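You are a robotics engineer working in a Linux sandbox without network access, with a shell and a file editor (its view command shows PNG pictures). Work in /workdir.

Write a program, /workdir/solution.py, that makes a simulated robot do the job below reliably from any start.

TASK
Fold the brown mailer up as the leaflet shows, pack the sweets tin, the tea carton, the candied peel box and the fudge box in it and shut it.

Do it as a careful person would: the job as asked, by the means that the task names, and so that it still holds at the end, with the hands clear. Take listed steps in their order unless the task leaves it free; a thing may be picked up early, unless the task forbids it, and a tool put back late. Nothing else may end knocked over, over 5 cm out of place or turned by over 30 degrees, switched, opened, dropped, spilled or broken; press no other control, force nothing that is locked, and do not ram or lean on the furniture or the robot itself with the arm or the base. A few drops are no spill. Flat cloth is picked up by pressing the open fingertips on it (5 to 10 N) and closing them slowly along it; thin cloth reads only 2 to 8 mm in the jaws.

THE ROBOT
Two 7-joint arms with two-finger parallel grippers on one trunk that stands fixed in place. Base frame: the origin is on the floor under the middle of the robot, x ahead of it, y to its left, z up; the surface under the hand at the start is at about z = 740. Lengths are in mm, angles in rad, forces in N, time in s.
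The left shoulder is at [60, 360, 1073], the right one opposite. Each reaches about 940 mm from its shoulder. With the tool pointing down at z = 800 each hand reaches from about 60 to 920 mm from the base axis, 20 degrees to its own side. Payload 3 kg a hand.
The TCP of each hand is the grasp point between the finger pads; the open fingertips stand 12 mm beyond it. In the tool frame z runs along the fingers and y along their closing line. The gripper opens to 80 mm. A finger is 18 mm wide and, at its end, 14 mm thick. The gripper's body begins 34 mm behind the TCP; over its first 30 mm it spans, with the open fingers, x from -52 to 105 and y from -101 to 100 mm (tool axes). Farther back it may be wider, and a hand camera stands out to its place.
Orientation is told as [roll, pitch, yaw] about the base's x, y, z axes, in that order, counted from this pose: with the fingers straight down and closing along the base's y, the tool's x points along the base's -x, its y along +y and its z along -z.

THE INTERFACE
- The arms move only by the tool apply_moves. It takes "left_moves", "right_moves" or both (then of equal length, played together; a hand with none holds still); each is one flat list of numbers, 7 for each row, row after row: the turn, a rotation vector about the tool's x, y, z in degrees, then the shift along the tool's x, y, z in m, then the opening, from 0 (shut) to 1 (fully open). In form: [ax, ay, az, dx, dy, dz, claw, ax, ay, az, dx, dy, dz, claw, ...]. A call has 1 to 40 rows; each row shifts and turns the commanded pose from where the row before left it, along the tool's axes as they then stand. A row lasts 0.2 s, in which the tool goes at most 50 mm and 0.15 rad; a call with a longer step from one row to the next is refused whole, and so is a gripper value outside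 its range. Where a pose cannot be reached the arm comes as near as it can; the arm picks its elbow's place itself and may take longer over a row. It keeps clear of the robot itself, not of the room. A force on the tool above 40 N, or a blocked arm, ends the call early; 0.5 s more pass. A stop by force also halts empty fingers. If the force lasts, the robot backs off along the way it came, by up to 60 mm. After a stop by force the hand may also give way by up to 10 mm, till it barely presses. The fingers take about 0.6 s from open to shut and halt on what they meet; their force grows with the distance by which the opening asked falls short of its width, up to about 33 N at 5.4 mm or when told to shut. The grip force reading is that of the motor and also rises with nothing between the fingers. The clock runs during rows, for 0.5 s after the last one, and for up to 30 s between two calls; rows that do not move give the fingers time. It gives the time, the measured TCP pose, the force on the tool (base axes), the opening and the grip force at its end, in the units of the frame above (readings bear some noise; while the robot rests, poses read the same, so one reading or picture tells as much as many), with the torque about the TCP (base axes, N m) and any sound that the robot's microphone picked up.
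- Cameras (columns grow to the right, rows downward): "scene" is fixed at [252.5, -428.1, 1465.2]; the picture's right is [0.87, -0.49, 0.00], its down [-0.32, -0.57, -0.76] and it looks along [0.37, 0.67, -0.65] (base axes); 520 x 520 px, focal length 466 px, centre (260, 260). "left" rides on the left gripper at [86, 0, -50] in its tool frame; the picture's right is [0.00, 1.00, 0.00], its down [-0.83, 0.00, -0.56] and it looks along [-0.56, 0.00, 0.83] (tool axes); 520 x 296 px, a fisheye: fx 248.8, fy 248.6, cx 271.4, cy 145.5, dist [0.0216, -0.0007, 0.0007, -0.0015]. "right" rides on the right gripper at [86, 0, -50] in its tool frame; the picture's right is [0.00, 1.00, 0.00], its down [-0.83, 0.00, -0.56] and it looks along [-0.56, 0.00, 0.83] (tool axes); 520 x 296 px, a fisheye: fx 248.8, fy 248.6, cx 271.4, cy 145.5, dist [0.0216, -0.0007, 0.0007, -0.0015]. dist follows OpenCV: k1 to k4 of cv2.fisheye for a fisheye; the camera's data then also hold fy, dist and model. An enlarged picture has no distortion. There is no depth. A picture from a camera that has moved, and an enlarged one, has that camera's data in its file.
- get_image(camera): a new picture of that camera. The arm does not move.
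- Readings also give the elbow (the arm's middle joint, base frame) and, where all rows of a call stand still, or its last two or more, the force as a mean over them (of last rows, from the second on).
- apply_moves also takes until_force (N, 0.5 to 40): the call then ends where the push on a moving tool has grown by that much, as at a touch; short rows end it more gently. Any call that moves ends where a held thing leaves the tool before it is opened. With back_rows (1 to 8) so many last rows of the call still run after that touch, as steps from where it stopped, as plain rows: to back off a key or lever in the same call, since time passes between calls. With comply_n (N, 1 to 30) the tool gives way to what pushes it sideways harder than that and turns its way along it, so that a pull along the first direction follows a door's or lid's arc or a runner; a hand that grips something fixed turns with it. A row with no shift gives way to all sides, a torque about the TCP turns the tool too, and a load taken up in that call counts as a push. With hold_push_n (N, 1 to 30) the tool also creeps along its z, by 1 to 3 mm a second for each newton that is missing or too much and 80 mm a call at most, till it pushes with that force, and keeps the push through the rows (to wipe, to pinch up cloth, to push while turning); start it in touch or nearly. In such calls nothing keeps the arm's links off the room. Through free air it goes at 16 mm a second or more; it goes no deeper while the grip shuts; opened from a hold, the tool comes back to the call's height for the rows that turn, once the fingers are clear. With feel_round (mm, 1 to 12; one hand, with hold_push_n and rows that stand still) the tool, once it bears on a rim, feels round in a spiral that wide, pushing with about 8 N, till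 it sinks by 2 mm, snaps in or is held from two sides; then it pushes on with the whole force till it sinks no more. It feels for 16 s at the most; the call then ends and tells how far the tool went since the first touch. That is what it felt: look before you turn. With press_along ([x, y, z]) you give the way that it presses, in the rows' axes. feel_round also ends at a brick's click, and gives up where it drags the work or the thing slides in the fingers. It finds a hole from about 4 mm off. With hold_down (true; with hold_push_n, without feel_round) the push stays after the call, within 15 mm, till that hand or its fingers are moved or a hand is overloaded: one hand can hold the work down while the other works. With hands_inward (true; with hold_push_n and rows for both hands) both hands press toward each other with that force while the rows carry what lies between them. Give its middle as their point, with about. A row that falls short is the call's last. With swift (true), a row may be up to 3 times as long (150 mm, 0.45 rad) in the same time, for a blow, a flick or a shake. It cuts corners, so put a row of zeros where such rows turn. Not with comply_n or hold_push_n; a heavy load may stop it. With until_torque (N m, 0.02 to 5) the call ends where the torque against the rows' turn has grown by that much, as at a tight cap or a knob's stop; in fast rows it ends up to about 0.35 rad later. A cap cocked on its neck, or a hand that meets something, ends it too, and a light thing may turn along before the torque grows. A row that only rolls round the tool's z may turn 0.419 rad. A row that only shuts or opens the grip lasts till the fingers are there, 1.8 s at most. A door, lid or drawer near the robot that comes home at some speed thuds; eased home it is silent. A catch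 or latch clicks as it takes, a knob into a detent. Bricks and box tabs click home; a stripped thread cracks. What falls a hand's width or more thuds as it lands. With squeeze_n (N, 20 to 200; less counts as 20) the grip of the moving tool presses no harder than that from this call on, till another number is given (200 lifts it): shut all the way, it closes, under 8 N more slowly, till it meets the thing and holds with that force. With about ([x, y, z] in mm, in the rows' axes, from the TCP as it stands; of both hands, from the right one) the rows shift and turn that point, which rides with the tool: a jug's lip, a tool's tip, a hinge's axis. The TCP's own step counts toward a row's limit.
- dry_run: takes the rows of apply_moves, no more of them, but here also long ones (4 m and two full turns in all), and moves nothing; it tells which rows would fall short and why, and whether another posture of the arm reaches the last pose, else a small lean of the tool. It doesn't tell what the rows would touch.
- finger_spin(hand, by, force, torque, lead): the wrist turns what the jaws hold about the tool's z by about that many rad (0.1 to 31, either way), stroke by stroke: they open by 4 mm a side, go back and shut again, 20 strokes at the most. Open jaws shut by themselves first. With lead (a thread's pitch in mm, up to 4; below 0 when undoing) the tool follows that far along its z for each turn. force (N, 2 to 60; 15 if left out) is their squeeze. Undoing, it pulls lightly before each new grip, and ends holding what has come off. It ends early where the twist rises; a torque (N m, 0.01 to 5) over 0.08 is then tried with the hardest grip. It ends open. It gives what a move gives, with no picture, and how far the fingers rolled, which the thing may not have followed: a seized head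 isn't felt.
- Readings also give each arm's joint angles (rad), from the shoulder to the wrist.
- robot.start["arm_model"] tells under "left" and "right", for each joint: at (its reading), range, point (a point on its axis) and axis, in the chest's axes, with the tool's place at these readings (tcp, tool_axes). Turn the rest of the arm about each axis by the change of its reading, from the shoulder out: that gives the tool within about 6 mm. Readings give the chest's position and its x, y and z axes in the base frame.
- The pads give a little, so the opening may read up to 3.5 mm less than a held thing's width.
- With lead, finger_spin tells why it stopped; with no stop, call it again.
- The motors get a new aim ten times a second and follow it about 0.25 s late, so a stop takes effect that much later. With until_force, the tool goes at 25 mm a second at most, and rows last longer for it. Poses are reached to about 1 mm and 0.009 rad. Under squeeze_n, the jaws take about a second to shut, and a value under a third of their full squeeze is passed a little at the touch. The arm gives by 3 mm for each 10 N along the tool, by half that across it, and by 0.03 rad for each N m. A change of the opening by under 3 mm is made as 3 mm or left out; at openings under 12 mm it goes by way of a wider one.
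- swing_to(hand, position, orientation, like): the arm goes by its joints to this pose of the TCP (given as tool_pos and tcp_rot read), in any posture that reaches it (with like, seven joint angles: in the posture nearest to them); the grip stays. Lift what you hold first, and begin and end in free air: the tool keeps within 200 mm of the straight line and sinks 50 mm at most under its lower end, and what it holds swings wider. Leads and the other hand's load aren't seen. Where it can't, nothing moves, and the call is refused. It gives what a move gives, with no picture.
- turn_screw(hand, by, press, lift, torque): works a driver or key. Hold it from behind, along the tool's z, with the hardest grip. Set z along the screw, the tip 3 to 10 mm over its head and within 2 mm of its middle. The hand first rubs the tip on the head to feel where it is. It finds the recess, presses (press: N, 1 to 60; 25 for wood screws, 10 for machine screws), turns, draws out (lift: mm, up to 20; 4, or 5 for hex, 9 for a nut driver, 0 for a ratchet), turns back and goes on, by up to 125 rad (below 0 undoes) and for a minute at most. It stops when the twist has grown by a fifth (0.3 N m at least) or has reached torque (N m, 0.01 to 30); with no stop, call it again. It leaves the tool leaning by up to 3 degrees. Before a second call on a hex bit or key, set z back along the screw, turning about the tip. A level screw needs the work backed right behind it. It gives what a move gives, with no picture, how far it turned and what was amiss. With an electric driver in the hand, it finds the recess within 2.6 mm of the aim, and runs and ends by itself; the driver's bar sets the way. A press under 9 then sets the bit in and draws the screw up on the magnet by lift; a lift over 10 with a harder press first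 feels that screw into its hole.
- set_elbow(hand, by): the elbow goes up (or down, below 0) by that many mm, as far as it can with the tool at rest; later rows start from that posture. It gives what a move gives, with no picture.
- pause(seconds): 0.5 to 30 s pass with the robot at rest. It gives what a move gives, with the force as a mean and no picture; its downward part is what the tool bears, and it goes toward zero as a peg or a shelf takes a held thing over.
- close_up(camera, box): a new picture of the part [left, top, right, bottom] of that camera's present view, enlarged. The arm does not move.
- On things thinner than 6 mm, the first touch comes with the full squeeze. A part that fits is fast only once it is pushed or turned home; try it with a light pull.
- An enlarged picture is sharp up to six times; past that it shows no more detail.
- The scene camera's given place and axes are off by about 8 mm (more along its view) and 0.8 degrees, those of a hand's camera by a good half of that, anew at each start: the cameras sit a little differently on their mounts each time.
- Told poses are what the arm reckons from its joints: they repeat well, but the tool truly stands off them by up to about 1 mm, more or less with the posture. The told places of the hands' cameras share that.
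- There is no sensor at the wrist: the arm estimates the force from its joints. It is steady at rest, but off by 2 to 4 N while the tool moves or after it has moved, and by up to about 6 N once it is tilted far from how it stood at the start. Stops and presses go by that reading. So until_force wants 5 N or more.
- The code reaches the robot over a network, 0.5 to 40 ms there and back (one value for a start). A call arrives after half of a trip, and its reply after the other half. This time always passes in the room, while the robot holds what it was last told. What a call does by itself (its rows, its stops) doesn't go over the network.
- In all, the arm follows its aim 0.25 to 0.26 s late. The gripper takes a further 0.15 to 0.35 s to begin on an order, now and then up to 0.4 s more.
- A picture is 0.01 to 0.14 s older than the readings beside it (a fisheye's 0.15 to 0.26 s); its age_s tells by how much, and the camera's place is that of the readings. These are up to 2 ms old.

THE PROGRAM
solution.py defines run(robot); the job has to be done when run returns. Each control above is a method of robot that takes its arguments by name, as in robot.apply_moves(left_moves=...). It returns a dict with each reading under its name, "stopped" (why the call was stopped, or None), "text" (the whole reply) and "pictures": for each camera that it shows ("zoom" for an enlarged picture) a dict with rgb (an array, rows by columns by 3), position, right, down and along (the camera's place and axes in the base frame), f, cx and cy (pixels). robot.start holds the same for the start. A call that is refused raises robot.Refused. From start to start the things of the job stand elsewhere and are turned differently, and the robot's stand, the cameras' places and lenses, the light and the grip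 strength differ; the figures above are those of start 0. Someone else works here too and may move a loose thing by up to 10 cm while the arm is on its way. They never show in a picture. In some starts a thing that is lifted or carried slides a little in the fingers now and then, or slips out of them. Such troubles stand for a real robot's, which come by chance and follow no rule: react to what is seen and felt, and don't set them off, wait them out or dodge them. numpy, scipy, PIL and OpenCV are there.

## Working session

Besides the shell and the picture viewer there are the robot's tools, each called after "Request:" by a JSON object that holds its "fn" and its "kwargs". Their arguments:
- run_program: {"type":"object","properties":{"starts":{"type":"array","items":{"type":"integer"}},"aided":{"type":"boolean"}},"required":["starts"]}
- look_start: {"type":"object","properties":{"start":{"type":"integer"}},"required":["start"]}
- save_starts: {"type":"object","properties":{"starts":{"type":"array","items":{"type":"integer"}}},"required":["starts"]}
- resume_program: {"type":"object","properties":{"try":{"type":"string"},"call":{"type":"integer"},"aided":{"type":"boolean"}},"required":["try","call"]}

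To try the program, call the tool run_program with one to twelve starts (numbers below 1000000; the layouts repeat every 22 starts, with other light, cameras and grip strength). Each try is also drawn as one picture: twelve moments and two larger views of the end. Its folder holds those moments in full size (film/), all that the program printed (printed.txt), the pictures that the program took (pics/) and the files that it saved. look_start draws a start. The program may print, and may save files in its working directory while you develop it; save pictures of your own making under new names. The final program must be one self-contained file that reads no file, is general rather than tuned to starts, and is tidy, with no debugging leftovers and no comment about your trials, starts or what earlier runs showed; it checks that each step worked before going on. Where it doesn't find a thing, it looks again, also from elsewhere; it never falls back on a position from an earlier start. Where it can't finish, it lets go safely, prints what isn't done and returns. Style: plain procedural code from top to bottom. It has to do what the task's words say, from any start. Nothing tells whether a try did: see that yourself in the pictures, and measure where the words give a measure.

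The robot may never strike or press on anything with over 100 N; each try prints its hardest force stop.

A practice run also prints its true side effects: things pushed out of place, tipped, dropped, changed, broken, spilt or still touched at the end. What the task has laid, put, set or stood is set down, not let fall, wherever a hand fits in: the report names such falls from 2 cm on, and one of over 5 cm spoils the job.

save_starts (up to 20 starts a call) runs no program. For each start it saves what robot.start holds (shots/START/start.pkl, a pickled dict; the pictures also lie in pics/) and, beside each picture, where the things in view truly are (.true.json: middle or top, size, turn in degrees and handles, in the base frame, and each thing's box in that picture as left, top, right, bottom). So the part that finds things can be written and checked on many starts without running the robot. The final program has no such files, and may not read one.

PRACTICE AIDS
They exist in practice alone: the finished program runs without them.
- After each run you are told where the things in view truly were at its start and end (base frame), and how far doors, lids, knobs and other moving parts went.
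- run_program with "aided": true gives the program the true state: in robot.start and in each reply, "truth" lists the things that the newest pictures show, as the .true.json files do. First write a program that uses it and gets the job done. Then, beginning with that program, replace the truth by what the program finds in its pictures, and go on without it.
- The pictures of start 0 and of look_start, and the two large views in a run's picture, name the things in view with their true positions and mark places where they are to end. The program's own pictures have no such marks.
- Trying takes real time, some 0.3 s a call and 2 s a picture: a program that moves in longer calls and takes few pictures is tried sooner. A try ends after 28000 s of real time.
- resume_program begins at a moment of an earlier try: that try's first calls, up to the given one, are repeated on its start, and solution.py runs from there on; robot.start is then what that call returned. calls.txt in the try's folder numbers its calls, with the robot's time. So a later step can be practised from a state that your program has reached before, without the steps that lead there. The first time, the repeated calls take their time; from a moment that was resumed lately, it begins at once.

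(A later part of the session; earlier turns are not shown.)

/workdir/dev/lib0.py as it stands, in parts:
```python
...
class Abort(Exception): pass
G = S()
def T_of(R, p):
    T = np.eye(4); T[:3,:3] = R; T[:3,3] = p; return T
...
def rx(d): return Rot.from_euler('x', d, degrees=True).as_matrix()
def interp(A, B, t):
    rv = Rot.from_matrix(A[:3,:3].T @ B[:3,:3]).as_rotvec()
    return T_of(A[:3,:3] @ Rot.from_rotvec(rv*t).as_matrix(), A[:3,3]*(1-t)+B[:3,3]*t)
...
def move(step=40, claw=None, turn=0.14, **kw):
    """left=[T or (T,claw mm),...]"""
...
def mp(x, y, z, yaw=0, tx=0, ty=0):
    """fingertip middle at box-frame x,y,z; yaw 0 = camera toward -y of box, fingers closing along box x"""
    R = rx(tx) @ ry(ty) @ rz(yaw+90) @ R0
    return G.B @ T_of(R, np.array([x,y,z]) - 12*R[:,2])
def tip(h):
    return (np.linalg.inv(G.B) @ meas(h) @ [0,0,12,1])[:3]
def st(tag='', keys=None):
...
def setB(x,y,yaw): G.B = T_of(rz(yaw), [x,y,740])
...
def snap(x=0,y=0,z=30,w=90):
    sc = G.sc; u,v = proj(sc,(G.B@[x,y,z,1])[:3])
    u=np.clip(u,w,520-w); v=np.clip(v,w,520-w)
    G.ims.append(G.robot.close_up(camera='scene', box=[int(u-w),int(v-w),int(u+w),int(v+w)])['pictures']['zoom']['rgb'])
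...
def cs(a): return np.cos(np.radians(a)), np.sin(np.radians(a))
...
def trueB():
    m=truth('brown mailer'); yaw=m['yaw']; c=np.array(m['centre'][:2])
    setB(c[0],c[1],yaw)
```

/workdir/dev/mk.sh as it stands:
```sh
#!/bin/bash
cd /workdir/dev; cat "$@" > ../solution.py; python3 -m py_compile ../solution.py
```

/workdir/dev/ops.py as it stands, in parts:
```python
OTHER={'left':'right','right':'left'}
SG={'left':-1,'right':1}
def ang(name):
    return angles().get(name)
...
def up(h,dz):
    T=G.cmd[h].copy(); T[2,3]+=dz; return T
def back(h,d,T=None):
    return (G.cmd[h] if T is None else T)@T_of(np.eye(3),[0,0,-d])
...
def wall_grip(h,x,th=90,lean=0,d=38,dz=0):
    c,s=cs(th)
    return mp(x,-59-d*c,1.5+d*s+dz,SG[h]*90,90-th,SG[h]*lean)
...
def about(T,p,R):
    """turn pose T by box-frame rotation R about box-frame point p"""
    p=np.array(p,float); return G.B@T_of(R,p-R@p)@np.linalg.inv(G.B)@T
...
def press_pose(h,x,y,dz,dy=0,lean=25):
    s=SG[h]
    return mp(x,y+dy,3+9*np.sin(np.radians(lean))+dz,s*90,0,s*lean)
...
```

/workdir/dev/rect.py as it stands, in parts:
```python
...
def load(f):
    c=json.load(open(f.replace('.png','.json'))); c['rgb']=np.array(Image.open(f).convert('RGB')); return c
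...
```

View /workdir/pics/a.png

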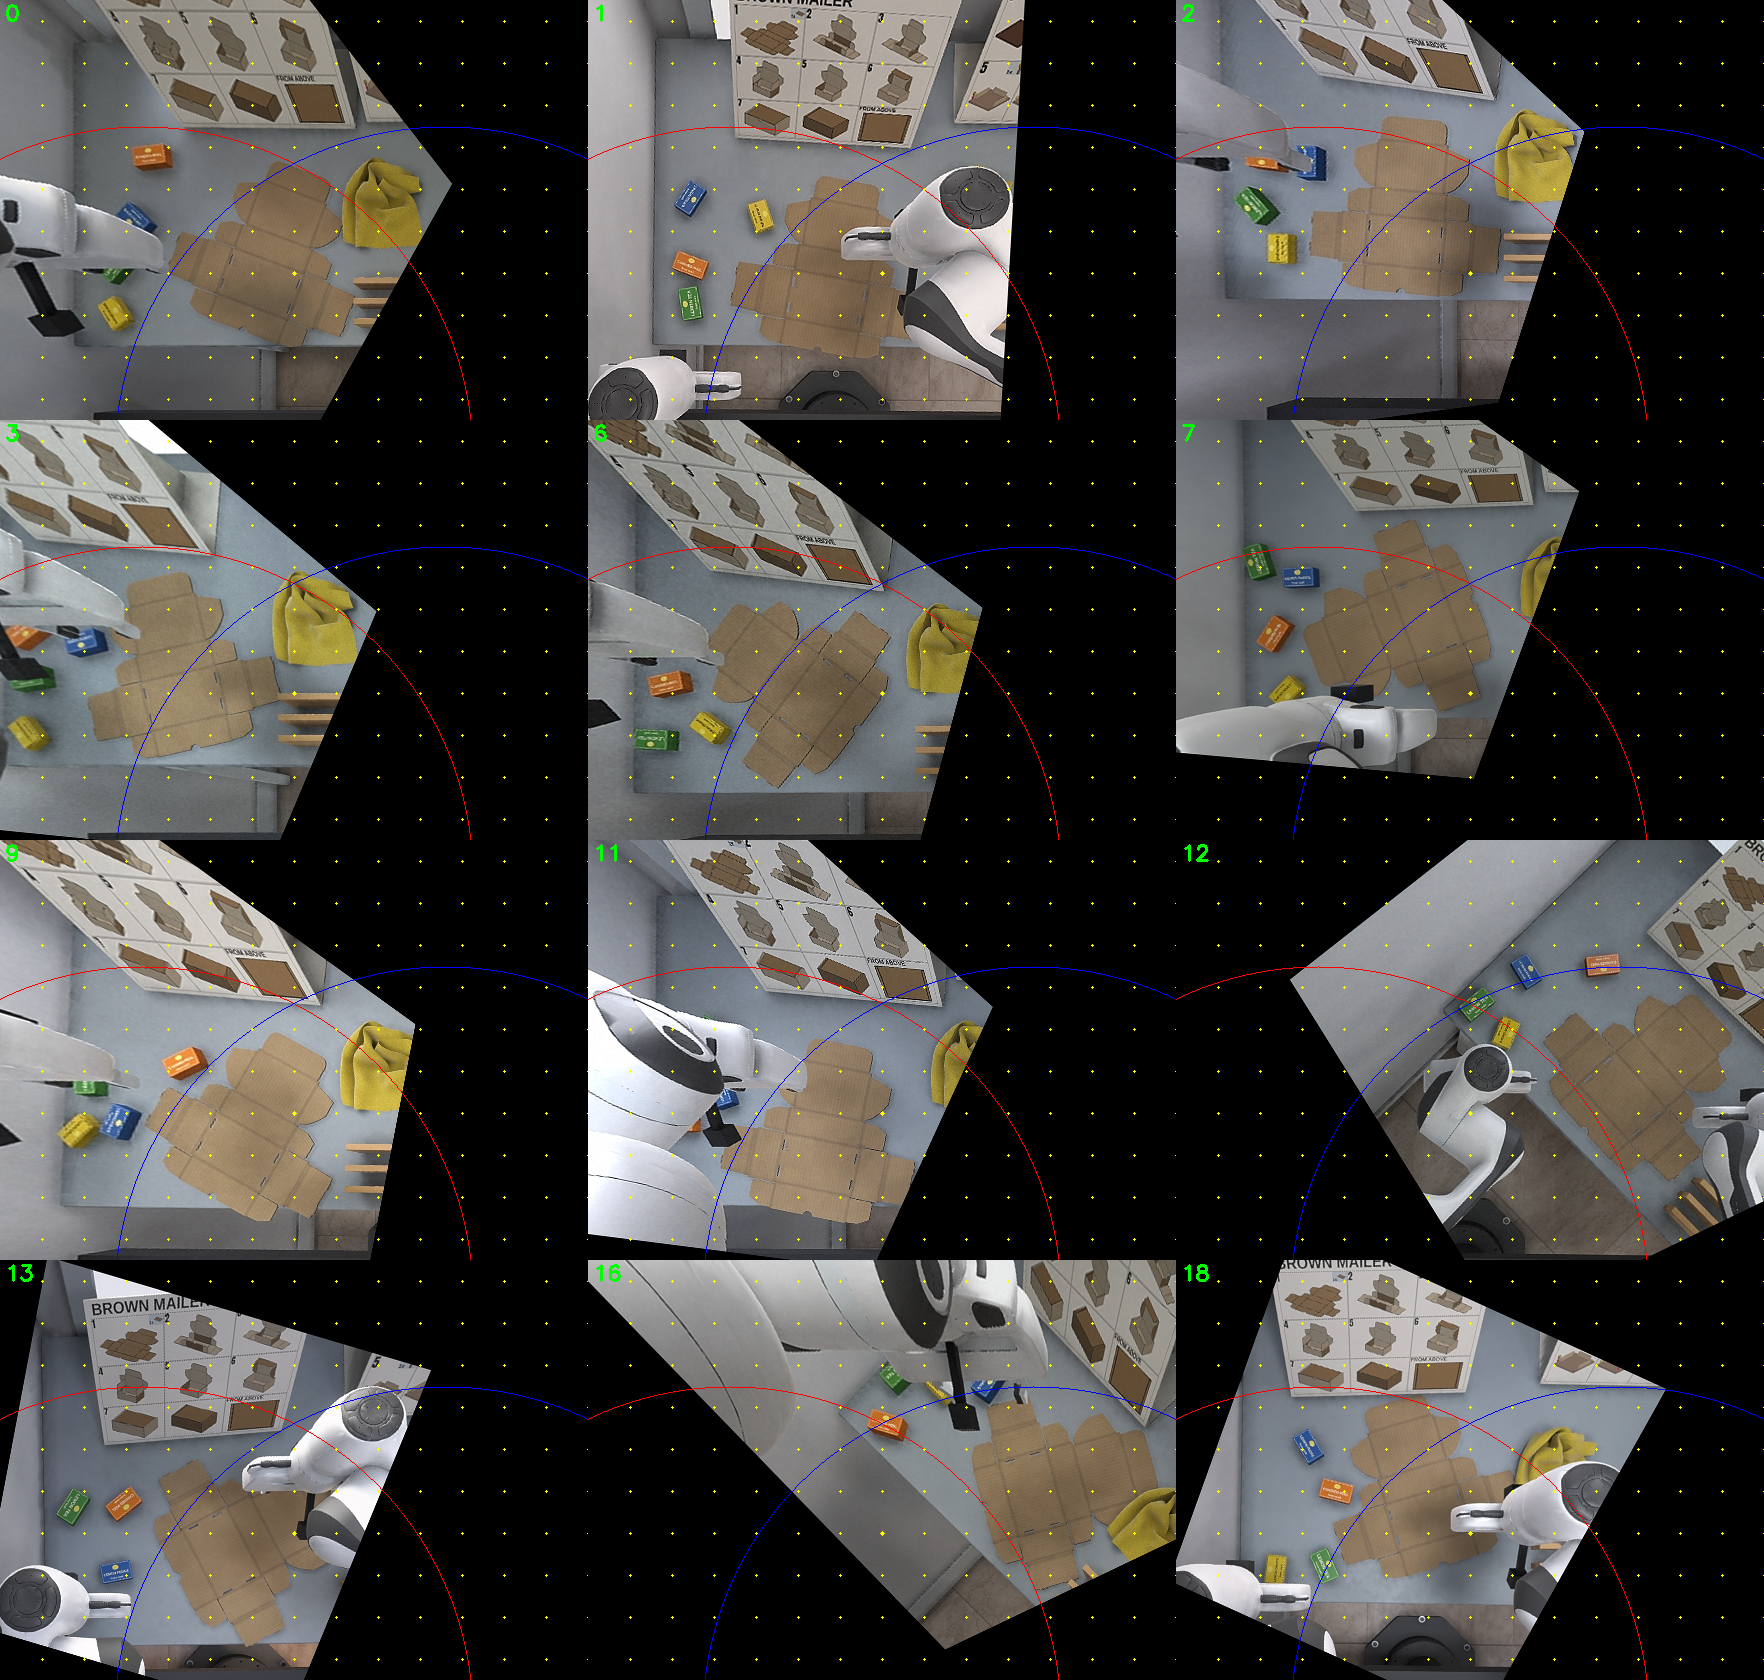

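```bash
cd /workdir; python3 -c "
import json,glob
print([ [x['centre'][2] for x in (lambda t: t['things'] if isinstance(t,dict) else t)(json.load(open(glob.glob(f'shots/{s}/pics/*scene.true.json')[0]))) if x['name']=='brown mailer'][0] for s in range(20)])"
cat >> dev/ops.py <<'E'
def refresh():
    G.r['truth']=G.robot.get_image(camera='scene').get('truth',[])
def unfold():
    T=G.cmd['left'].copy(); T[0,3]=max(T[0,3],450); T[1,3]=min(T[1,3],380)
    move(left=T,step=45)
def drag(h,x,y,yaw,press=4):
    """slide the flat blank so that its base centre ends at x,y,yaw"""
    B0=G.B.copy(); y0=np.degrees(np.arctan2(B0[1,0],B0[0,0])); s=SG[h]
    hy=(y0+yaw)/2+90   # turn of the box frame at mid way
    k=s*60-hy
    P=lambda z: mp(0,45,z,k)
    move(**{h:[P(150),P(8)]},claw=80,step=45)
    move(**{h:P(3-press)},step=3); st('press')
    setB(x,y,yaw)
    move(**{h:P(3-press)},step=12,turn=0.08); st('dragged')
    move(**{h:[P(10),P(120)]},step=30); refresh(); st('up')
def flap_hold(h,dz,x=200):
    return mp(SG[h]*x,0,3+dz,SG[h]*90)
def pad_pose(h,x,d,y,z,tx):
    """lower edge of the pad of the finger on side d (-1 front, +1 back) at y,z; tx>0 leans outward"""
    c,sn=cs(tx); return mp(x,y-d*40*c,z+40*sn,SG[h]*90,-d*tx)
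def hinge_pt(d,r,th):
    c,sn=cs(th); return d*(59+r*c+1.5*sn), 1.5+r*sn-1.5*c
def front2(h,x,top=145):
    H=OTHER[h]; P=lambda y,z,tx=4: pad_pose(h,x,-1,y,z,tx)
    move(**{H:flap_hold(H,80),h:P(-127,80)},claw=80,step=45)
    move(**{H:flap_hold(H,5),h:P(-127,6)},step=25)
    move(**{H:flap_hold(H,-9),h:P(-127,0.3)},step=2.5); st('hold')
    move(**{h:[P(-120.5,0.5),P(-116.5,0.5)]},step=2); st('pre')
    def A(th):
        y,z=hinge_pt(-1,61.5-np.interp(th,(0,30,55),(4,3,0)),th)
        low=np.interp(th,(0,55,90),(-0.5,0,13)); tx=np.interp(th,(0,10,40,90),(4,4,15,0))
        return P(y,z-low,tx)
    for ths in ((5,10,15),(20,25,30),(37,45,55),(65,75,90)):
        move(**{h:[A(t) for t in ths]},step=5); st(f'th{ths[-1]}')
    C=lambda th: P(*hinge_pt(-1,48.5,th),0)
    move(**{h:[C(t) for t in np.linspace(100,top,5)]},step=8); st('top')
    G.r=G.robot.pause(seconds=4)
    move(**{h:[C(t) for t in np.linspace(top-15,75,4)]},step=12); st('rel')
    move(**{h:up(h,70)},step=30); st('up')
def back2(h,x,top=150):
    H=OTHER[h]; P=lambda y,z,tx=4: pad_pose(h,x,1,y,z,tx)
    move(**{h:[P(300,110),P(300,6)]},claw=80,step=45)
    move(**{h:P(300,0.3)},step=2.5); st('down')
    move(**{h:[P(294,0.5),P(290,0.5)]},step=2); st('pre')
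    def A(th):
        y,z=hinge_pt(1,235-np.interp(th,(0,30,55),(4,5,2)),th)
        low=np.interp(th,(0,50,90),(-0.5,0,20)); tx=np.interp(th,(0,4,25,50,90),(4,4,15,15,0))
        return P(y,z-low,tx)
    for ths in ((2,4,6),(10,15),(20,25,30),(37,45,55),(65,75,90)):
        move(**{h:[A(t) for t in ths]},step=5 if ths[0]<12 else 15); st(f'th{ths[-1]}')
    C=lambda th: P(*hinge_pt(1,215,th),0)
    move(**{h:[C(t) for t in np.linspace(100,top,6)]},step=25); st('top'); snap(0,0,50,130)
    G.r=G.robot.pause(seconds=4)
    move(**{h:[C(t) for t in np.linspace(top-10,75,7)]},step=30); st('rel')
    move(**{h:up(h,60)},step=30); refresh(); st('up'); snap(0,0,50,130)
E
cat > dev/e16.py <<'E'
def main(robot):
    trueB(); unfold()
    move(left=mp(-200,0,300,-60-(np.degrees(np.arctan2(G.B[1,0],G.B[0,0]))+90)),step=45)
    c=(G.B@[0,55,0,1])[:2]
    drag('right',min(c[0]-55,470),c[1],-90); trueB()
    front2('left',30)
    back2('left',30)
E
sh dev/mk.sh lib0.py ops.py e16.py
```

```text
[741.0, 741.0, 741.0, 741.0, 741.0, 741.0, 741.0, 741.0, 741.0, 741.0, 741.0, 741.0, 741.0, 741.0, 741.0, 741.0, 741.0, 741.0, 741.0, 741.0]
```

Request:
{"fn": "run_program", "kwargs": {"starts": [6], "aided": true}}

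```text
start 6: the program ran to its end; ended at 14 s after 8 calls; force stops 0; side effects: none; picture: runs/034_start6/film.png
truly, at the start (base frame, mm): brown mailer middle [497.0, 153.0, 741.0], turned -37.0 degrees; sweets tin middle [428.0, 394.0, 750.0], turned 53.0 degrees; brown mailer inside top [500.0, 156.0, 743.0], turned -37.0 degrees; tea carton middle [401.0, 521.0, 750.0], turned 87.0 degrees; candied peel box middle [532.0, 490.0, 749.0], turned -78.0 degrees; fudge box middle [650.0, 528.0, 750.0], turned -11.0 degrees; brown mailer front wall middle [443.0, 80.0, 741.0], turned to 0.0 degrees (shut 90.0, open 0.0); brown mailer right front ear middle [537.0, 12.0, 741.0], turned to -0.0 degrees (shut 90.0, open 0.0); brown mailer right outer wall middle [598.0, 78.0, 741.0], turned to -0.0 degrees (shut 90.0, open 0.0); brown mailer left front ear middle [351.0, 151.0, 741.0], turned to -0.0 degrees (shut 90.0, open 0.0); brown mailer back wall middle [552.0, 225.0, 741.0], turned to -0.0 degrees (shut 90.0, open 0.0); brown mailer right wall top middle [625.0, 57.0, 741.0], turned to 0.0 degrees (shut 90.0, open 0.0); brown mailer left outer wall middle [397.0, 227.0, 741.0], turned to -0.0 degrees (shut 90.0, open 0.0); brown mailer right back ear middle [644.0, 154.0, 741.0], turned to 0.0 degrees (shut 90.0, open 0.0); brown mailer right inner wall middle [653.0, 36.0, 741.0], turned to 0.0 degrees (shut 90.0, open 0.0); brown mailer left wall top middle [369.0, 248.0, 741.0], turned to 0.0 degrees (shut 90.0, open 0.0)
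truly, at the end (base frame, mm): brown mailer middle [492.0, 159.0, 741.0], turned -43.0 degrees; sweets tin middle [428.0, 394.0, 750.0], turned 53.0 degrees; brown mailer inside top [494.0, 162.0, 743.0], turned -43.0 degrees; tea carton middle [401.0, 521.0, 750.0], turned 87.0 degrees; candied peel box middle [532.0, 490.0, 749.0], turned -78.0 degrees; fudge box middle [650.0, 528.0, 750.0], turned -11.0 degrees; brown mailer right outer wall middle [583.0, 74.0, 742.0], turned to 0.0 degrees (shut 90.0, open 0.0); brown mailer back wall middle [553.0, 225.0, 741.0], turned to 0.0 degrees (shut 90.0, open 0.0); brown mailer right back ear middle [637.0, 145.0, 742.0], turned to 0.1 degrees (shut 90.0, open 0.0); brown mailer right wall top middle [609.0, 50.0, 742.0], turned to -0.0 degrees (shut 90.0, open 0.0); brown mailer front wall middle [430.0, 93.0, 742.0], turned to 0.0 degrees (shut 90.0, open 0.0); brown mailer right front ear middle [516.0, 14.0, 742.0], turned to 0.0 degrees (shut 90.0, open 0.0); brown mailer right inner wall middle [634.0, 27.0, 742.0], turned to -0.0 degrees (shut 90.0, open 0.0); brown mailer right lid wing middle [691.0, 219.0, 742.0], turned to 0.0 degrees (shut 90.0, open 0.0); brown mailer lid middle [614.0, 290.0, 742.0], turned to 0.0 degrees (shut 90.0, open 0.0); brown mailer left back ear middle [467.0, 303.0, 742.0], turned to 0.0 degrees (shut 90.0, open 0.0)
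truly, parts that move: brown mailer front wall turns from 90 (shut) to 0 (open) degrees: 0 at the start, 0 to 0 on the way, 0 at the end; brown mailer right front ear turns from 90 (shut) to 0 (open) degrees: -0 at the start, -0 to -0 on the way, 0 at the end; brown mailer right outer wall turns from 90 (shut) to 0 (open) degrees: -0 at the start, -0 to 0.1 on the way, 0 at the end; brown mailer left front ear turns from 90 (shut) to 0 (open) degrees: -0 at the start, -0 to -0 on the way, 0 at the end; brown mailer back wall turns from 90 (shut) to 0 (open) degrees: -0 at the start, -0 to -0 on the way, 0 at the end; brown mailer right wall top turns from 90 (shut) to 0 (open) degrees: 0 at the start, 0 to 0 on the way, -0 at the end; brown mailer left outer wall turns from 90 (shut) to 0 (open) degrees: -0 at the start, -0 to -0 on the way, 0 at the end; brown mailer right back ear turns from 90 (shut) to 0 (open) degrees: 0 at the start, 0 to 0.1 on the way, 0.1 at the end
[press] t=8.2 |r [-0.2 45.2  3.8] F[ 0 -2  7] o79.9/0  M[ 0. -0.  1.] -37/0
[dragged] t=11.1 |r [-0.5 45.7  3.7] F[ 4 -1 12] o79.9/0  M[37.9 22.   1. ] -43/0
[up] t=12.6 |r [  0.7  45.  120. ] F[1 1 0] o79.9/0  M[37.9 22.   1. ] -43/0
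   NOTE ['left hand out of reach, approached as far as the arm can: row 4 (row 4: the arm would meet the other arm; short by 14.0 mm and 0.017 rad)']
SHORT left [-86.3 146.1 159.7]
[fail] t=14.0 |r [ 55.   29.2 109.5] F[ 1 -1  0] o79.9/0  M[ 0. -0.  1.] -43/0
aborted
```

```bash
cd /workdir; python3 - <<'E'
s=open('dev/ops.py').read()
a=s.index('def drag('); b=s.index('def flap_hold')
s=s[:a]+'''def byaw(): return np.degrees(np.arctan2(G.B[1,0],G.B[0,0]))
def drag(h,x,y,yaw):
    g=lambda dz=0: wall_grip(h,SG[h]*40,90,15,42,dz)
    move(**{h:[(back(h,60,g()),50),(g(),50)]},step=30)
    move(**{h:[g()]*2},claw=0); st('grip')
    B0=G.B.copy(); setB(x,y,yaw); B1=G.B.copy(); P=[]
    for t in np.linspace(0,1,7)[1:]:
        piv=T_of(np.eye(3),[0,55,0]); G.B=interp(B0@piv,B1@piv,t)@np.linalg.inv(piv); P.append(g())
    move(**{h:P},step=20,turn=0.1); refresh(); st('dragged')
    move(**{h:[g()]*2},claw=50)
    move(**{h:[(back(h,70),80)]},step=30); refresh(); st('up')
'''+s[b:]
s=s.replace('''    move(**{H:flap_hold(H,80),h:P(-127,80)},claw=80,step=45)
    move(**{H:flap_hold(H,5),h:P(-127,6)},step=25)
    move(**{H:flap_hold(H,-9),h:P(-127,0.3)},step=2.5); st('hold')''','''    hold=lambda dz: press_pose(H,SG[H]*60,95,dz,0,15)
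    move(**{H:hold(80),h:P(-127,80)},claw=80,step=45)
    move(**{H:hold(5),h:P(-127,6)},step=25)
    move(**{H:hold(-8),h:P(-127,0.3)},step=2.5); st('hold')''')
s=s.replace('''    move(**{h:up(h,70)},step=30); st('up')
def back2''','''    move(**{h:up(h,70),H:hold(100)},step=30); st('up')
def back2''')
s=s.replace('''    move(**{h:[P(300,110),P(300,6)]},claw=80,step=45)
    move(**{h:P(300,0.3)},step=2.5); st('down')''','''    move(**{h:[P(300,110),P(300,6)],H:[flap_hold(H,110),flap_hold(H,5)]},claw=80,step=45)
    move(**{h:P(300,0.3),H:flap_hold(H,-7)},step=2.5); st('down')''')
open('dev/ops.py','w').write(s)
E
cat > dev/e16.py <<'E'
def main(robot):
    trueB(); unfold()
    h='right' if byaw()>-115 else 'left'; H=OTHER[h]
    move(**{H:mp(SG[H]*180,95,230,SG[H]*90),h:mp(SG[h]*100,-90,230,SG[h]*90)},step=45)
    front2(h,SG[h]*55); refresh(); trueB()
    c=(G.B@[0,55,0,1])[:2]
    move(**{H:mp(SG[H]*250,95,230,SG[H]*70)},step=45)
    drag(h,min(c[0]-55,470),c[1],-90); trueB()
    move(left=mp(-100,150,200,-90),right=mp(200,0,150,90),step=45)
    back2('left',30)
E
sh dev/mk.sh lib0.py ops.py e16.py
```

```text
(no output)
```

Request:
{"fn": "run_program", "kwargs": {"starts": [6], "aided": true}}

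```text
start 6: the program ran to its end; ended at 18 s after 10 calls; force stops 0; side effects: gift box is still touched; gift box lid is still touched; picture: runs/035_start6/film.png
truly, at the start (base frame, mm): brown mailer middle [497.0, 153.0, 741.0], turned -37.0 degrees; sweets tin middle [428.0, 394.0, 750.0], turned 53.0 degrees; brown mailer inside top [500.0, 156.0, 743.0], turned -37.0 degrees; tea carton middle [401.0, 521.0, 750.0], turned 87.0 degrees; candied peel box middle [532.0, 490.0, 749.0], turned -78.0 degrees; fudge box middle [650.0, 528.0, 750.0], turned -11.0 degrees; brown mailer front wall middle [443.0, 80.0, 741.0], turned to 0.0 degrees (shut 90.0, open 0.0); brown mailer right front ear middle [537.0, 12.0, 741.0], turned to -0.0 degrees (shut 90.0, open 0.0); brown mailer right outer wall middle [598.0, 78.0, 741.0], turned to -0.0 degrees (shut 90.0, open 0.0); brown mailer left front ear middle [351.0, 151.0, 741.0], turned to -0.0 degrees (shut 90.0, open 0.0); brown mailer back wall middle [552.0, 225.0, 741.0], turned to -0.0 degrees (shut 90.0, open 0.0); brown mailer right wall top middle [625.0, 57.0, 741.0], turned to 0.0 degrees (shut 90.0, open 0.0); brown mailer left outer wall middle [397.0, 227.0, 741.0], turned to -0.0 degrees (shut 90.0, open 0.0); brown mailer right back ear middle [644.0, 154.0, 741.0], turned to 0.0 degrees (shut 90.0, open 0.0); brown mailer right inner wall middle [653.0, 36.0, 741.0], turned to 0.0 degrees (shut 90.0, open 0.0); brown mailer left wall top middle [369.0, 248.0, 741.0], turned to 0.0 degrees (shut 90.0, open 0.0)
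truly, at the end (base frame, mm): brown mailer middle [499.0, 153.0, 742.0], turned -36.0 degrees; sweets tin middle [428.0, 394.0, 750.0], turned 53.0 degrees; brown mailer inside top [501.0, 157.0, 743.0], turned -36.0 degrees; tea carton middle [401.0, 521.0, 750.0], turned 87.0 degrees; candied peel box middle [532.0, 490.0, 749.0], turned -78.0 degrees; fudge box middle [650.0, 528.0, 750.0], turned -11.0 degrees; brown mailer left back ear middle [458.0, 294.0, 742.0], turned to 0.1 degrees (shut 90.0, open 0.0); brown mailer back wall middle [552.0, 226.0, 741.0], turned to -0.0 degrees (shut 90.0, open 0.0); brown mailer front wall middle [445.0, 81.0, 742.0], turned to 0.5 degrees (shut 90.0, open 0.0); brown mailer left lid wing middle [520.0, 361.0, 742.0], turned to 0.2 degrees (shut 90.0, open 0.0); brown mailer right front ear middle [540.0, 13.0, 742.0], turned to -0.0 degrees (shut 90.0, open 0.0); brown mailer lid middle [605.0, 298.0, 741.0], turned to 0.0 degrees (shut 90.0, open 0.0); brown mailer left outer wall middle [398.0, 227.0, 742.0], turned to 0.3 degrees (shut 90.0, open 0.0); brown mailer right outer wall middle [600.0, 79.0, 742.0], turned to -0.0 degrees (shut 90.0, open 0.0); brown mailer left wall top middle [370.0, 248.0, 742.0], turned to -0.0 degrees (shut 90.0, open 0.0); brown mailer right wall top middle [628.0, 59.0, 742.0], turned to -0.0 degrees (shut 90.0, open 0.0)
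truly, parts that move: brown mailer front wall turns from 90 (shut) to 0 (open) degrees: 0 at the start, 0 to 5.6 on the way, 0.5 at the end; brown mailer right front ear turns from 90 (shut) to 0 (open) degrees: -0 at the start, -0 to -0 on the way, -0 at the end; brown mailer right outer wall turns from 90 (shut) to 0 (open) degrees: -0 at the start, -0 to -0 on the way, -0 at the end; brown mailer left front ear turns from 90 (shut) to 0 (open) degrees: -0 at the start, -0 to -0 on the way, -0 at the end; brown mailer back wall turns from 90 (shut) to 0 (open) degrees: -0 at the start, -0 to 2.2 on the way, -0 at the end; brown mailer right wall top turns from 90 (shut) to 0 (open) degrees: 0 at the start, 0 to 0 on the way, -0 at the end; brown mailer left outer wall turns from 90 (shut) to 0 (open) degrees: -0 at the start, -0 to 0.3 on the way, 0.3 at the end; brown mailer right back ear turns from 90 (shut) to 0 (open) degrees: 0 at the start, 0 to 0 on the way, 0 at the end
[hold] t=10.3 |l [-59.8  94.7   5.9] F[-2 -2 22] o79.7/0 |r [ 54.5 -87.9   4.3] F[ 0 -1  2] o79.9/0  M[ 0. -0.  2.] -37/0
[pre] t=12.1 |l [-59.9  95.1   5.9] F[-2 -1 23] o79.7/0 |r [ 55.5 -80.3   3.8] F[  3 -10   3] o79.9/0  M[0.8 0.6 1. ] -37/0
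[th15] t=13.6 |l [-60.   95.4   6.1] F[-2  0 24] o79.7/0 |r [ 56.2 -78.5  18.5] F[  2 -10   0] o79.9/0 fw=6 bw=2 M[1.6 1.2 4. ] -36/2
[th30] t=15.3 |l [-60.   95.5   5.9] F[-2  0 22] o79.7/0 |r [ 55.  -71.1  38.6] F[ 0  0 -1] o79.9/0 fw=0 M[1.6 1.2 2. ] -36/0
[th55] t=17.2 |l [-60.   95.5   5.9] F[-2 -1 23] o79.7/0 |r [ 54.6 -56.7  58.9] F[ 2 -2 -1] o79.9/0 fw=0 M[1.6 1.2 2. ] -36/0
   NOTE ['right hand out of reach, approached as far as the arm can: row 2 (row 2: the arm would meet the other arm; short by 3.0 mm and 0.017 rad)']
SHORT right [-21.7 -28.6   9.2]
[fail] t=18.2 |l [-60.   95.5   5.9] F[-2  0 22] o79.7/0 |r [ 54.9 -54.4  59.4] F[ 2 -1 -1] o79.9/0 fw=0 M[1.6 1.2 2. ] -36/0
aborted
```

```bash
cd /workdir; python3 - <<'E'
s=open('dev/ops.py').read()
a=s.index('def front2(')
s=s[:a]+'''def pin(h,x,y,z,lean=0):
    """closed fingers, lower edge of the face that looks to +y at y,z"""
    return mp(x,y-14,z+9*np.sin(np.radians(lean)),SG[h]*90,0,SG[h]*lean)
def front3(h,top=145):
    H=OTHER[h]; x=SG[h]*60; P=lambda y,z,lean=0: pin(h,x,y,z,lean)
    hold=lambda dz,dy=0: press_pose(H,SG[H]*60,45,dz,dy)
    move(**{H:hold(80),h:P(-127,80)},claw={H:80,h:0},step=45)
    move(**{H:hold(5),h:P(-127,5)},step=25)
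    move(**{H:hold(-9,-2),h:P(-127,-2)},step=2.5); st('hold')
    z0=max(tip(h)[2],-1)
    move(**{h:[P(-120.5,z0-0.8),P(-120.5+7,z0-1.5)],H:[hold(-9,-2),hold(-9,-5)]},step=2); st('pre')
    for ths in ((5,10,15,20),(25,30,35),(40,45,50)):
        Q=[]
        for th in ths:
            y,z=hinge_pt(-1,61.5-np.interp(th,(0,25,50),(7,5,2)),th); Q.append(P(y,z0-1.5+z))
        move(**{h:Q},step=5); st(f'th{th}')
    move(**{h:[P(-112,45),P(-128,35),P(-128,5)],H:[hold(-8,-2),hold(-5),hold(40)]},step=15); st('rel')
    move(**{H:[flap_hold(H,40,175),flap_hold(H,5,175)]},step=30)
    move(**{H:flap_hold(H,-5,175)},step=3); st('hold2')
    Q=[]
    for th in (15,20,30,40,50,60,70,80,90):
        y,z=hinge_pt(-1,61.5,th); Q.append(P(y,max(4,z-12)))
    move(**{h:Q},step=8); st('90')
    C=lambda th: P(*hinge_pt(-1,50,th))
    move(**{h:[C(t) for t in np.linspace(100,top,5)]},step=8); st('top')
    G.r=G.robot.pause(seconds=4)
    move(**{h:[C(t) for t in np.linspace(top-15,75,4)]},step=15); st('rel')
    move(**{h:up(h,70),H:flap_hold(H,100,175)},step=30); refresh(); st('up')
def fgrip(h,th=90,dz=0,x=55,lean=20): return wall_grip(h,SG[h]*x,th,lean,44,dz)
def grip_front(h):
    move(**{h:[(back(h,60,fgrip(h)),50),(fgrip(h),50)]},step=30)
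    move(**{h:[fgrip(h)]*2},claw=0); st('grip')
def let_go(h):
    move(**{h:[G.cmd[h]]*2},claw=50)
    move(**{h:[(back(h,70),80)]},step=30)
def slide(h,x,y,yaw):
    B0=G.B.copy(); setB(x,y,yaw); B1=G.B.copy(); P=[]
    for t in np.linspace(0,1,7)[1:]:
        piv=T_of(np.eye(3),[0,55,0]); G.B=interp(B0@piv,B1@piv,t)@np.linalg.inv(piv); P.append(fgrip(h))
    move(**{h:P},step=20,turn=0.1); refresh(); st('dragged')
def crease_back(h,top=58):
    H=OTHER[h]
    hold=lambda dz,dy=0: press_pose(H,SG[H]*55,137,dz,dy,18)
    move(**{H:[hold(100),hold(5)]},claw=80,step=40)
    move(**{H:[hold(-5,-2)]},step=3); st('press')
    f=lambda th: about(fgrip(h,np.interp(th,(0,40,60),(90,70,68))),[0,59,1.5],rx(-th))
    move(**{h:[f(t) for t in np.linspace(10,top,6)]},step=15); st('raised'); snap(0,0,50,130)
    G.r=G.robot.pause(seconds=1.5)
    move(**{h:[f(t) for t in np.linspace(top-10,0,6)]},step=15); st('lowered')
    move(**{H:[hold(3),mp(SG[H]*60,115,50,SG[H]*90,0,SG[H]*18),mp(SG[H]*150,60,90,SG[H]*90)]},step=15); refresh(); st('free')
    move(**{H:[flap_hold(H,40),flap_hold(H,5)]},step=30)
    move(**{H:flap_hold(H,-5)},step=3); st('hold2')
    let_go(h)
def back3(h,x=0,top=150):
    H=OTHER[h]; P=lambda y,z,tx=0: pad_pose(h,x,1,y,z,tx)
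    move(**{h:[mp(x,0,150,SG[h]*90),P(310,150),P(305,40)]},claw=80,step=45); refresh(); st('behind'); snap(0,100,50,130)
    def A(th):
        y,z=hinge_pt(1,235,th); return P(y,max(z-20,30))
    for ths in ((10,15,20,25),(30,37,45,55),(65,75,90)):
        move(**{h:[A(t) for t in ths]},step=15); st(f'th{ths[-1]}')
    C=lambda th: P(*hinge_pt(1,215,th),0)
    move(**{h:[C(t) for t in np.linspace(100,top,6)]},step=25); st('top'); snap(0,0,50,130)
    G.r=G.robot.pause(seconds=4)
    move(**{h:[C(t) for t in np.linspace(top-10,75,7)]},step=30); st('rel')
    move(**{h:up(h,60),H:flap_hold(H,100)},step=30); refresh(); st('up'); snap(0,0,50,130)
'''
open('dev/ops.py','w').write(s)
E
cat > dev/e16.py <<'E'
def main(robot):
    trueB(); unfold()
    h='right' if byaw()>-70 else 'left'; H=OTHER[h]
    move(**{H:mp(SG[H]*180,45,230,SG[H]*90),h:mp(SG[h]*100,-90,230,SG[h]*90)},step=45)
    front3(h); trueB()
    c=(G.B@[0,55,0,1])[:2]
    move(**{H:mp(SG[H]*250,45,200,SG[H]*70)},step=45)
    grip_front(h)
    slide(h,min(c[0]-55,480),c[1],-90)
    if h=='right':
        let_go(h); refresh(); trueB(); move(right=mp(200,0,200,90),step=45); grip_front('left')
    crease_back('left')
    back3('left')
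E
sh dev/mk.sh lib0.py ops.py e16.py
```

```text
(no output)
```

Request:
{"fn": "run_program", "kwargs": {"starts": [4], "aided": true}}

```text
start 4: the program ran to its end; ended at 87 s after 48 calls; force stops 0; side effects: none; picture: runs/036_start4/film.png
truly, at the start (base frame, mm): brown mailer middle [512.0, 138.0, 741.0], turned -94.0 degrees; sweets tin middle [727.0, 327.0, 750.0], turned 27.0 degrees; brown mailer inside top [516.0, 138.0, 743.0], turned -94.0 degrees; tea carton middle [656.0, 502.0, 750.0], turned -172.0 degrees; candied peel box middle [506.0, 443.0, 749.0], turned -76.0 degrees; fudge box middle [786.0, 435.0, 750.0], turned 158.0 degrees; brown mailer right outer wall middle [504.0, 13.0, 741.0], turned to -0.0 degrees (shut 90.0, open 0.0); brown mailer right wall top middle [502.0, -21.0, 741.0], turned to 0.0 degrees (shut 90.0, open 0.0); brown mailer right inner wall middle [500.0, -56.0, 741.0], turned to 0.0 degrees (shut 90.0, open 0.0); brown mailer right back ear middle [594.0, 16.0, 741.0], turned to 0.0 degrees (shut 90.0, open 0.0); brown mailer right front ear middle [416.0, 28.0, 741.0], turned to -0.0 degrees (shut 90.0, open 0.0); brown mailer back wall middle [603.0, 132.0, 741.0], turned to -0.0 degrees (shut 90.0, open 0.0); holder side middle [521.0, -185.0, 766.0], turned -90.0 degrees; holder side middle [567.0, -185.0, 766.0], turned -90.0 degrees; holder side middle [475.0, -185.0, 766.0], turned -90.0 degrees; brown mailer right lid wing middle [685.0, 22.0, 741.0], turned to 0.0 degrees (shut 90.0, open 0.0)
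truly, at the end (base frame, mm): brown mailer middle [578.0, 103.0, 743.0], turned -117.0 degrees; sweets tin middle [727.0, 327.0, 750.0], turned 27.0 degrees; brown mailer inside top [582.0, 101.0, 744.0], turned -117.0 degrees; tea carton middle [656.0, 502.0, 750.0], turned -172.0 degrees; candied peel box middle [506.0, 443.0, 749.0], turned -76.0 degrees; fudge box middle [786.0, 435.0, 750.0], turned 158.0 degrees; holder side middle [477.0, -184.0, 766.0], turned -90.0 degrees; holder side middle [516.0, -194.0, 766.0], turned -86.0 degrees; brown mailer right inner wall middle [492.0, -70.0, 742.0], turned to 0.1 degrees (shut 90.0, open 0.0); holder side middle [567.0, -185.0, 766.0], turned -90.0 degrees; brown mailer right wall top middle [507.0, -40.0, 742.0], turned to -0.1 degrees (shut 90.0, open 0.0); brown mailer right outer wall middle [522.0, -9.0, 742.0], turned to 0.7 degrees (shut 90.0, open 0.0); brown mailer right back ear middle [606.0, -40.0, 742.0], turned to 1.4 degrees (shut 90.0, open 0.0); brown mailer right front ear middle [448.0, 38.0, 751.0], turned to 1.3 degrees (shut 90.0, open 0.0); brown mailer right lid wing middle [692.0, -71.0, 742.0], turned to 1.2 degrees (shut 90.0, open 0.0); brown mailer back wall middle [659.0, 63.0, 743.0], turned to -0.0 degrees (shut 90.0, open 0.0)
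truly, parts that move: brown mailer right outer wall turns from 90 (shut) to 0 (open) degrees: -0 at the start, -0 to 4.1 on the way, 0.7 at the end; brown mailer right wall top turns from 90 (shut) to 0 (open) degrees: 0 at the start, -0.1 to 2.7 on the way, -0.1 at the end; brown mailer right inner wall turns from 90 (shut) to 0 (open) degrees: 0 at the start, 0 to 0.3 on the way, 0.1 at the end; brown mailer right back ear turns from 90 (shut) to 0 (open) degrees: 0 at the start, 0 to 3.2 on the way, 1.4 at the end; brown mailer right front ear turns from 90 (shut) to 0 (open) degrees: -0 at the start, -0 to 1.4 on the way, 1.3 at the end; brown mailer back wall turns from 90 (shut) to 0 (open) degrees: -0 at the start, -0 to -0 on the way, -0 at the end; brown mailer right lid wing turns from 90 (shut) to 0 (open) degrees: 0 at the start, 0 to 1.7 on the way, 1.2 at the end; brown mailer left inner wall turns from 90 (shut) to 0 (open) degrees: 0 at the start, 0 to 0.7 on the way, 0.7 at the end
be=3 M[11.5 36.9 16. ] -105/7
[top] t=27.9 |l [-61.7 -33.8  30.6] F[-3 -1  0] o0.0/20 |r [175.6   2.3   3.1] F[-1  0 11] o79.7/0 row=3 fw=29 rfe=1 rbe=2 low=2 M[30.2 69.3  6. ] -117/3
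[rel] t=34.3 |l [-60.4 -87.6  49.4] F[0 1 0] o0.0/19 |r [175.5   2.3   3.1] F[-1  0 11] o79.7/0 row=2 rfe=1 fw=18 rbe=2 M[30.2 69.3  5. ] -117/2
[up] t=35.6 |l [-60.3 -88.2 118.8] F[0 0 0] o0.0/20 |r [175.5   0.6 102.7] F[-1 -1  1] o80.0/0 row=2 rfe=1 fw=18 rbe=2 M[30.2 69.3  5. ] -117/2
[grip] t=41.1 |l [-55.6 -59.2  44.3] F[ 0 -1  0] o0.0/20 |r [251.1  45.2 199.8] F[ 0 -1  0] o80.0/0 fw=18 low=2 lwt=1 liw=1 rfe=1 M[0. 0. 5.] -117/2
[dragged] t=44.0 |l [-55.3 -59.   45.1] F[ 0  0 -1] o0.0/20 |r [219.1  25.5 199.8] F[-1  0  0] o80.0/0 fw=18 rfe=1 row=2 low=2 M[-25.  99.   5.] -117/2
[press] t=47.9 |l [-55.3 -59.2  45.1] F[0 0 0] o0.0/20 |r [ 55.5 136.7   5.7] F[-1  0  9] o80.0/0 rbe=1 fw=18 row=1 rfe=1 rlw=1 M[-25.  99.   1.] -117/0
[raised] t=50.8 |l [-55.6  22.4 136.6] F[ 0 -1  1] o0.0/19 |r [ 55.4 136.7   5.7] F[-2 -1 10] o80.0/0 rbe=1 row=1 rlw=1 fw=18 rfe=1 M[-25.  99.   2.] -117/0
[lowered] t=55.7 |l [-55.9 -59.3  45.1] F[0 2 0] o0.0/20 |r [ 55.4 136.7   5.7] F[-1 -1 10] o80.0/0 rbe=1 fw=18 row=1 rfe=1 rlw=1 M[-25.  99.   2.] -117/0
[free] t=58.8 |l [-55.8 -59.1  44.8] F[ 1  0 -1] o0.0/20 |r [151.1  60.   89.4] F[-2 -1  1] o80.0/0 fw=18 rfe=1 row=1 rbe=1 M[-25.  98.   3.] -117/1
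[hold2] t=61.8 |l [-55.7 -59.6  45. ] F[ 1  0 -1] o0.0/20 |r [200.3   1.6   5.6] F[ 3 -4 20] o80.0/0 fw=18 rfe=1 row=1 rbe=1 M[-25.  98.   3.] -117/1
[behind] t=67.3 |l [ -0.5 265.   40.5] F[0 1 0] o80.0/0 |r [199.6   2.1   5.6] F[ 0 -5 18] o80.0/0 row=1 M[-25.  98.   3.] -117/1
[th25] t=69.3 |l [ -0.6 231.8  78.8] F[0 1 0] o80.0/0 |r [199.6   2.3   5.6] F[ 0 -4 17] o80.0/0 row=1 M[-25.  98.   3.] -117/1
[th55] t=71.8 |l [ -0.3 154.  171.8] F[0 1 0] o80.0/0 |r [199.5   2.4   5.6] F[ 0 -3 16] o80.0/0 row=1 rbe=1 rfe=1 M[-25.  98.   3.] -117/1
[th90] t=74.5 |l [ -0.5  19.3 215.5] F[-1  0  0] o80.0/0 |r [199.4   2.6   5.6] F[ 0 -2 18] o80.0/0 row=1 rbe=1 rfe=1 rlw=1 fw=18 M[-25.  98.   3.] -117/1
[top] t=77.4 |l [  -0.1 -167.4  109.8] F[0 1 1] o80.0/0 |r [199.2   2.8   5.6] F[-1 -2 19] o80.0/0 row=1 rbe=1 rfe=1 rlw=1 fw=18 M[-25.  98.   3.] -117/1
[rel] t=85.2 |l [ -0.8  75.6 207.9] F[0 1 0] o80.0/0 |r [199.1   3.    5.6] F[-1 -1 18] o80.0/0 row=1 rbe=1 rfe=1 rlw=1 fw=18 M[-25.  98.   3.] -117/1
[up] t=86.5 |r [200.5   0.  102.6] F[-2 -1  0] o80.0/0 row=1 rbe=1 rfe=1 rlw=1 M[-25.  98.   3.] -117/1
```

```bash
cd /workdir; head -9 runs/036_start4/printed.txt; head -14 runs/036_start4/calls.txt | tr '\n' ';'
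```

```text
[hold] t=9.3 |l [ -60.3 -141.4   -2.7] F[-1  1  1] o0.0/20 |r [59.5 43.9  6.8] F[ 2 -5 18] o80.0/0  M[-0.  0.  1.] -94/0
[pre] t=11.4 |l [ -62.3 -131.8   -2.3] F[ -6 -10   6] o0.0/19 |r [59.9 44.6  6.9] F[ 2  5 15] o79.0/0  M[-0.2  3.   2. ] -95/0
[th20] t=12.7 |l [ -62.1 -129.5   14.6] F[-4 -4 -3] o0.0/20 |r [60.1 44.7  6.9] F[ 3  6 14] o79.0/0 fw=15 M[-0.2  3.   2. ] -95/0
[th35] t=14.2 |l [ -61.7 -123.7   29.2] F[-3 -3 -2] o0.0/20 |r [60.1 44.6  6.8] F[ 3  5 15] o79.4/0 fw=30 M[-0.2  3.   2. ] -95/0
[th50] t=15.9 |l [ -61.6 -114.1   42.4] F[-4 -4  0] o0.0/20 |r [60.1 44.6  6.8] F[ 3  5 15] o79.4/0 fw=44 M[-0.2  3.   1. ] -95/0
[rel] t=17.7 |l [ -60.7 -142.6    3.8] F[0 1 0] o0.0/20 |r [59.9 45.  46.5] F[ 0 -1 -1] o80.0/0 fw=17 M[-0.2  3.   1. ] -95/0
[hold2] t=21.5 |l [ -60.7 -142.7    4.1] F[0 1 0] o0.0/19 |r [175.8   0.3   3.3] F[ 1 -4 13] o80.0/0 fw=17 M[-0.2  3.   2. ] -95/0
[90] t=25.4 |l [-61.8 -76.4  50.2] F[-4 -2  0] o0.0/19 |r [175.6   2.9   3.3] F[-1  2 10] o79.7/0 rwt=3 row=4 fw=36 rbe=3 M[11.5 36.9 16. ] -105/7
[top] t=27.9 |l [-61.7 -33.8  30.6] F[-3 -1  0] o0.0/20 |r [175.6   2.3   3.1] F[-1  0 11] o79.7/0 row=3 fw=29 rfe=1 rbe=2 low=2 M[30.2 69.3  6. ] -117/3
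1 1.1 s apply_moves;2 4.0 s apply_moves;3 6.3 s apply_moves;4 7.5 s apply_moves;5 9.3 s apply_moves;6 11.4 s apply_moves;7 12.7 s apply_moves;8 14.2 s apply_moves;9 15.9 s apply_moves;10 17.7 s apply_moves;11 20.2 s apply_moves;12 21.5 s apply_moves;13 25.4 s apply_moves;14 27.9 s apply_moves;
```

```bash
cd /workdir; python3 - <<'E'
s=open('dev/ops.py').read()
a=s.index("    for ths in ((5,10,15,20),(25,30,35),(40,45,50)):\n        Q=[]"); b=s.index('def fgrip(')
s=s[:a]+'''    Q=[]
    for th in range(5,61,5):
        y,z=hinge_pt(-1,61.5-np.interp(th,(0,25,50),(7,5,3)),th); Q.append(P(y,z0-1.5+z))
    move(**{h:Q},step=5); st(f'th{th}')
    hold2=lambda dz,dy=0: press_pose(H,SG[H]*60,95,dz,dy,18)
    move(**{h:[P(-100,48),P(-116,40,10),P(-128,25,20),P(-126,4,20),P(-126,4,20)],H:[hold(-8,-2),hold(-8),hold(-8),hold(12),hold2(8)]},step=15); st('rel')
    move(**{H:hold2(-8)},step=3); st('hold2')
    Q=[]
    for th in (15,20,30,40,50,60,70,80,90):
        y,z=hinge_pt(-1,61.5,th); Q.append(P(y+np.interp(th,(10,40),(2,4)),max(4,z-13),20))
    move(**{h:Q},step=8); st('90')
    C=lambda th: P(*hinge_pt(-1,49,th),20)
    move(**{h:[C(t) for t in np.linspace(100,top,5)]},step=8); st('top')
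    G.r=G.robot.pause(seconds=4)
    move(**{h:[C(t) for t in np.linspace(top-15,75,4)]},step=15); st('rel')
    move(**{h:up(h,70),H:hold2(100)},step=30); refresh(); st('up')
    if ang('front wall')<70: raise Abort()
'''+s[b:]
open('dev/ops.py','w').write(s)
E
sh dev/mk.sh lib0.py ops.py e16.py
```

```text
(no output)
```

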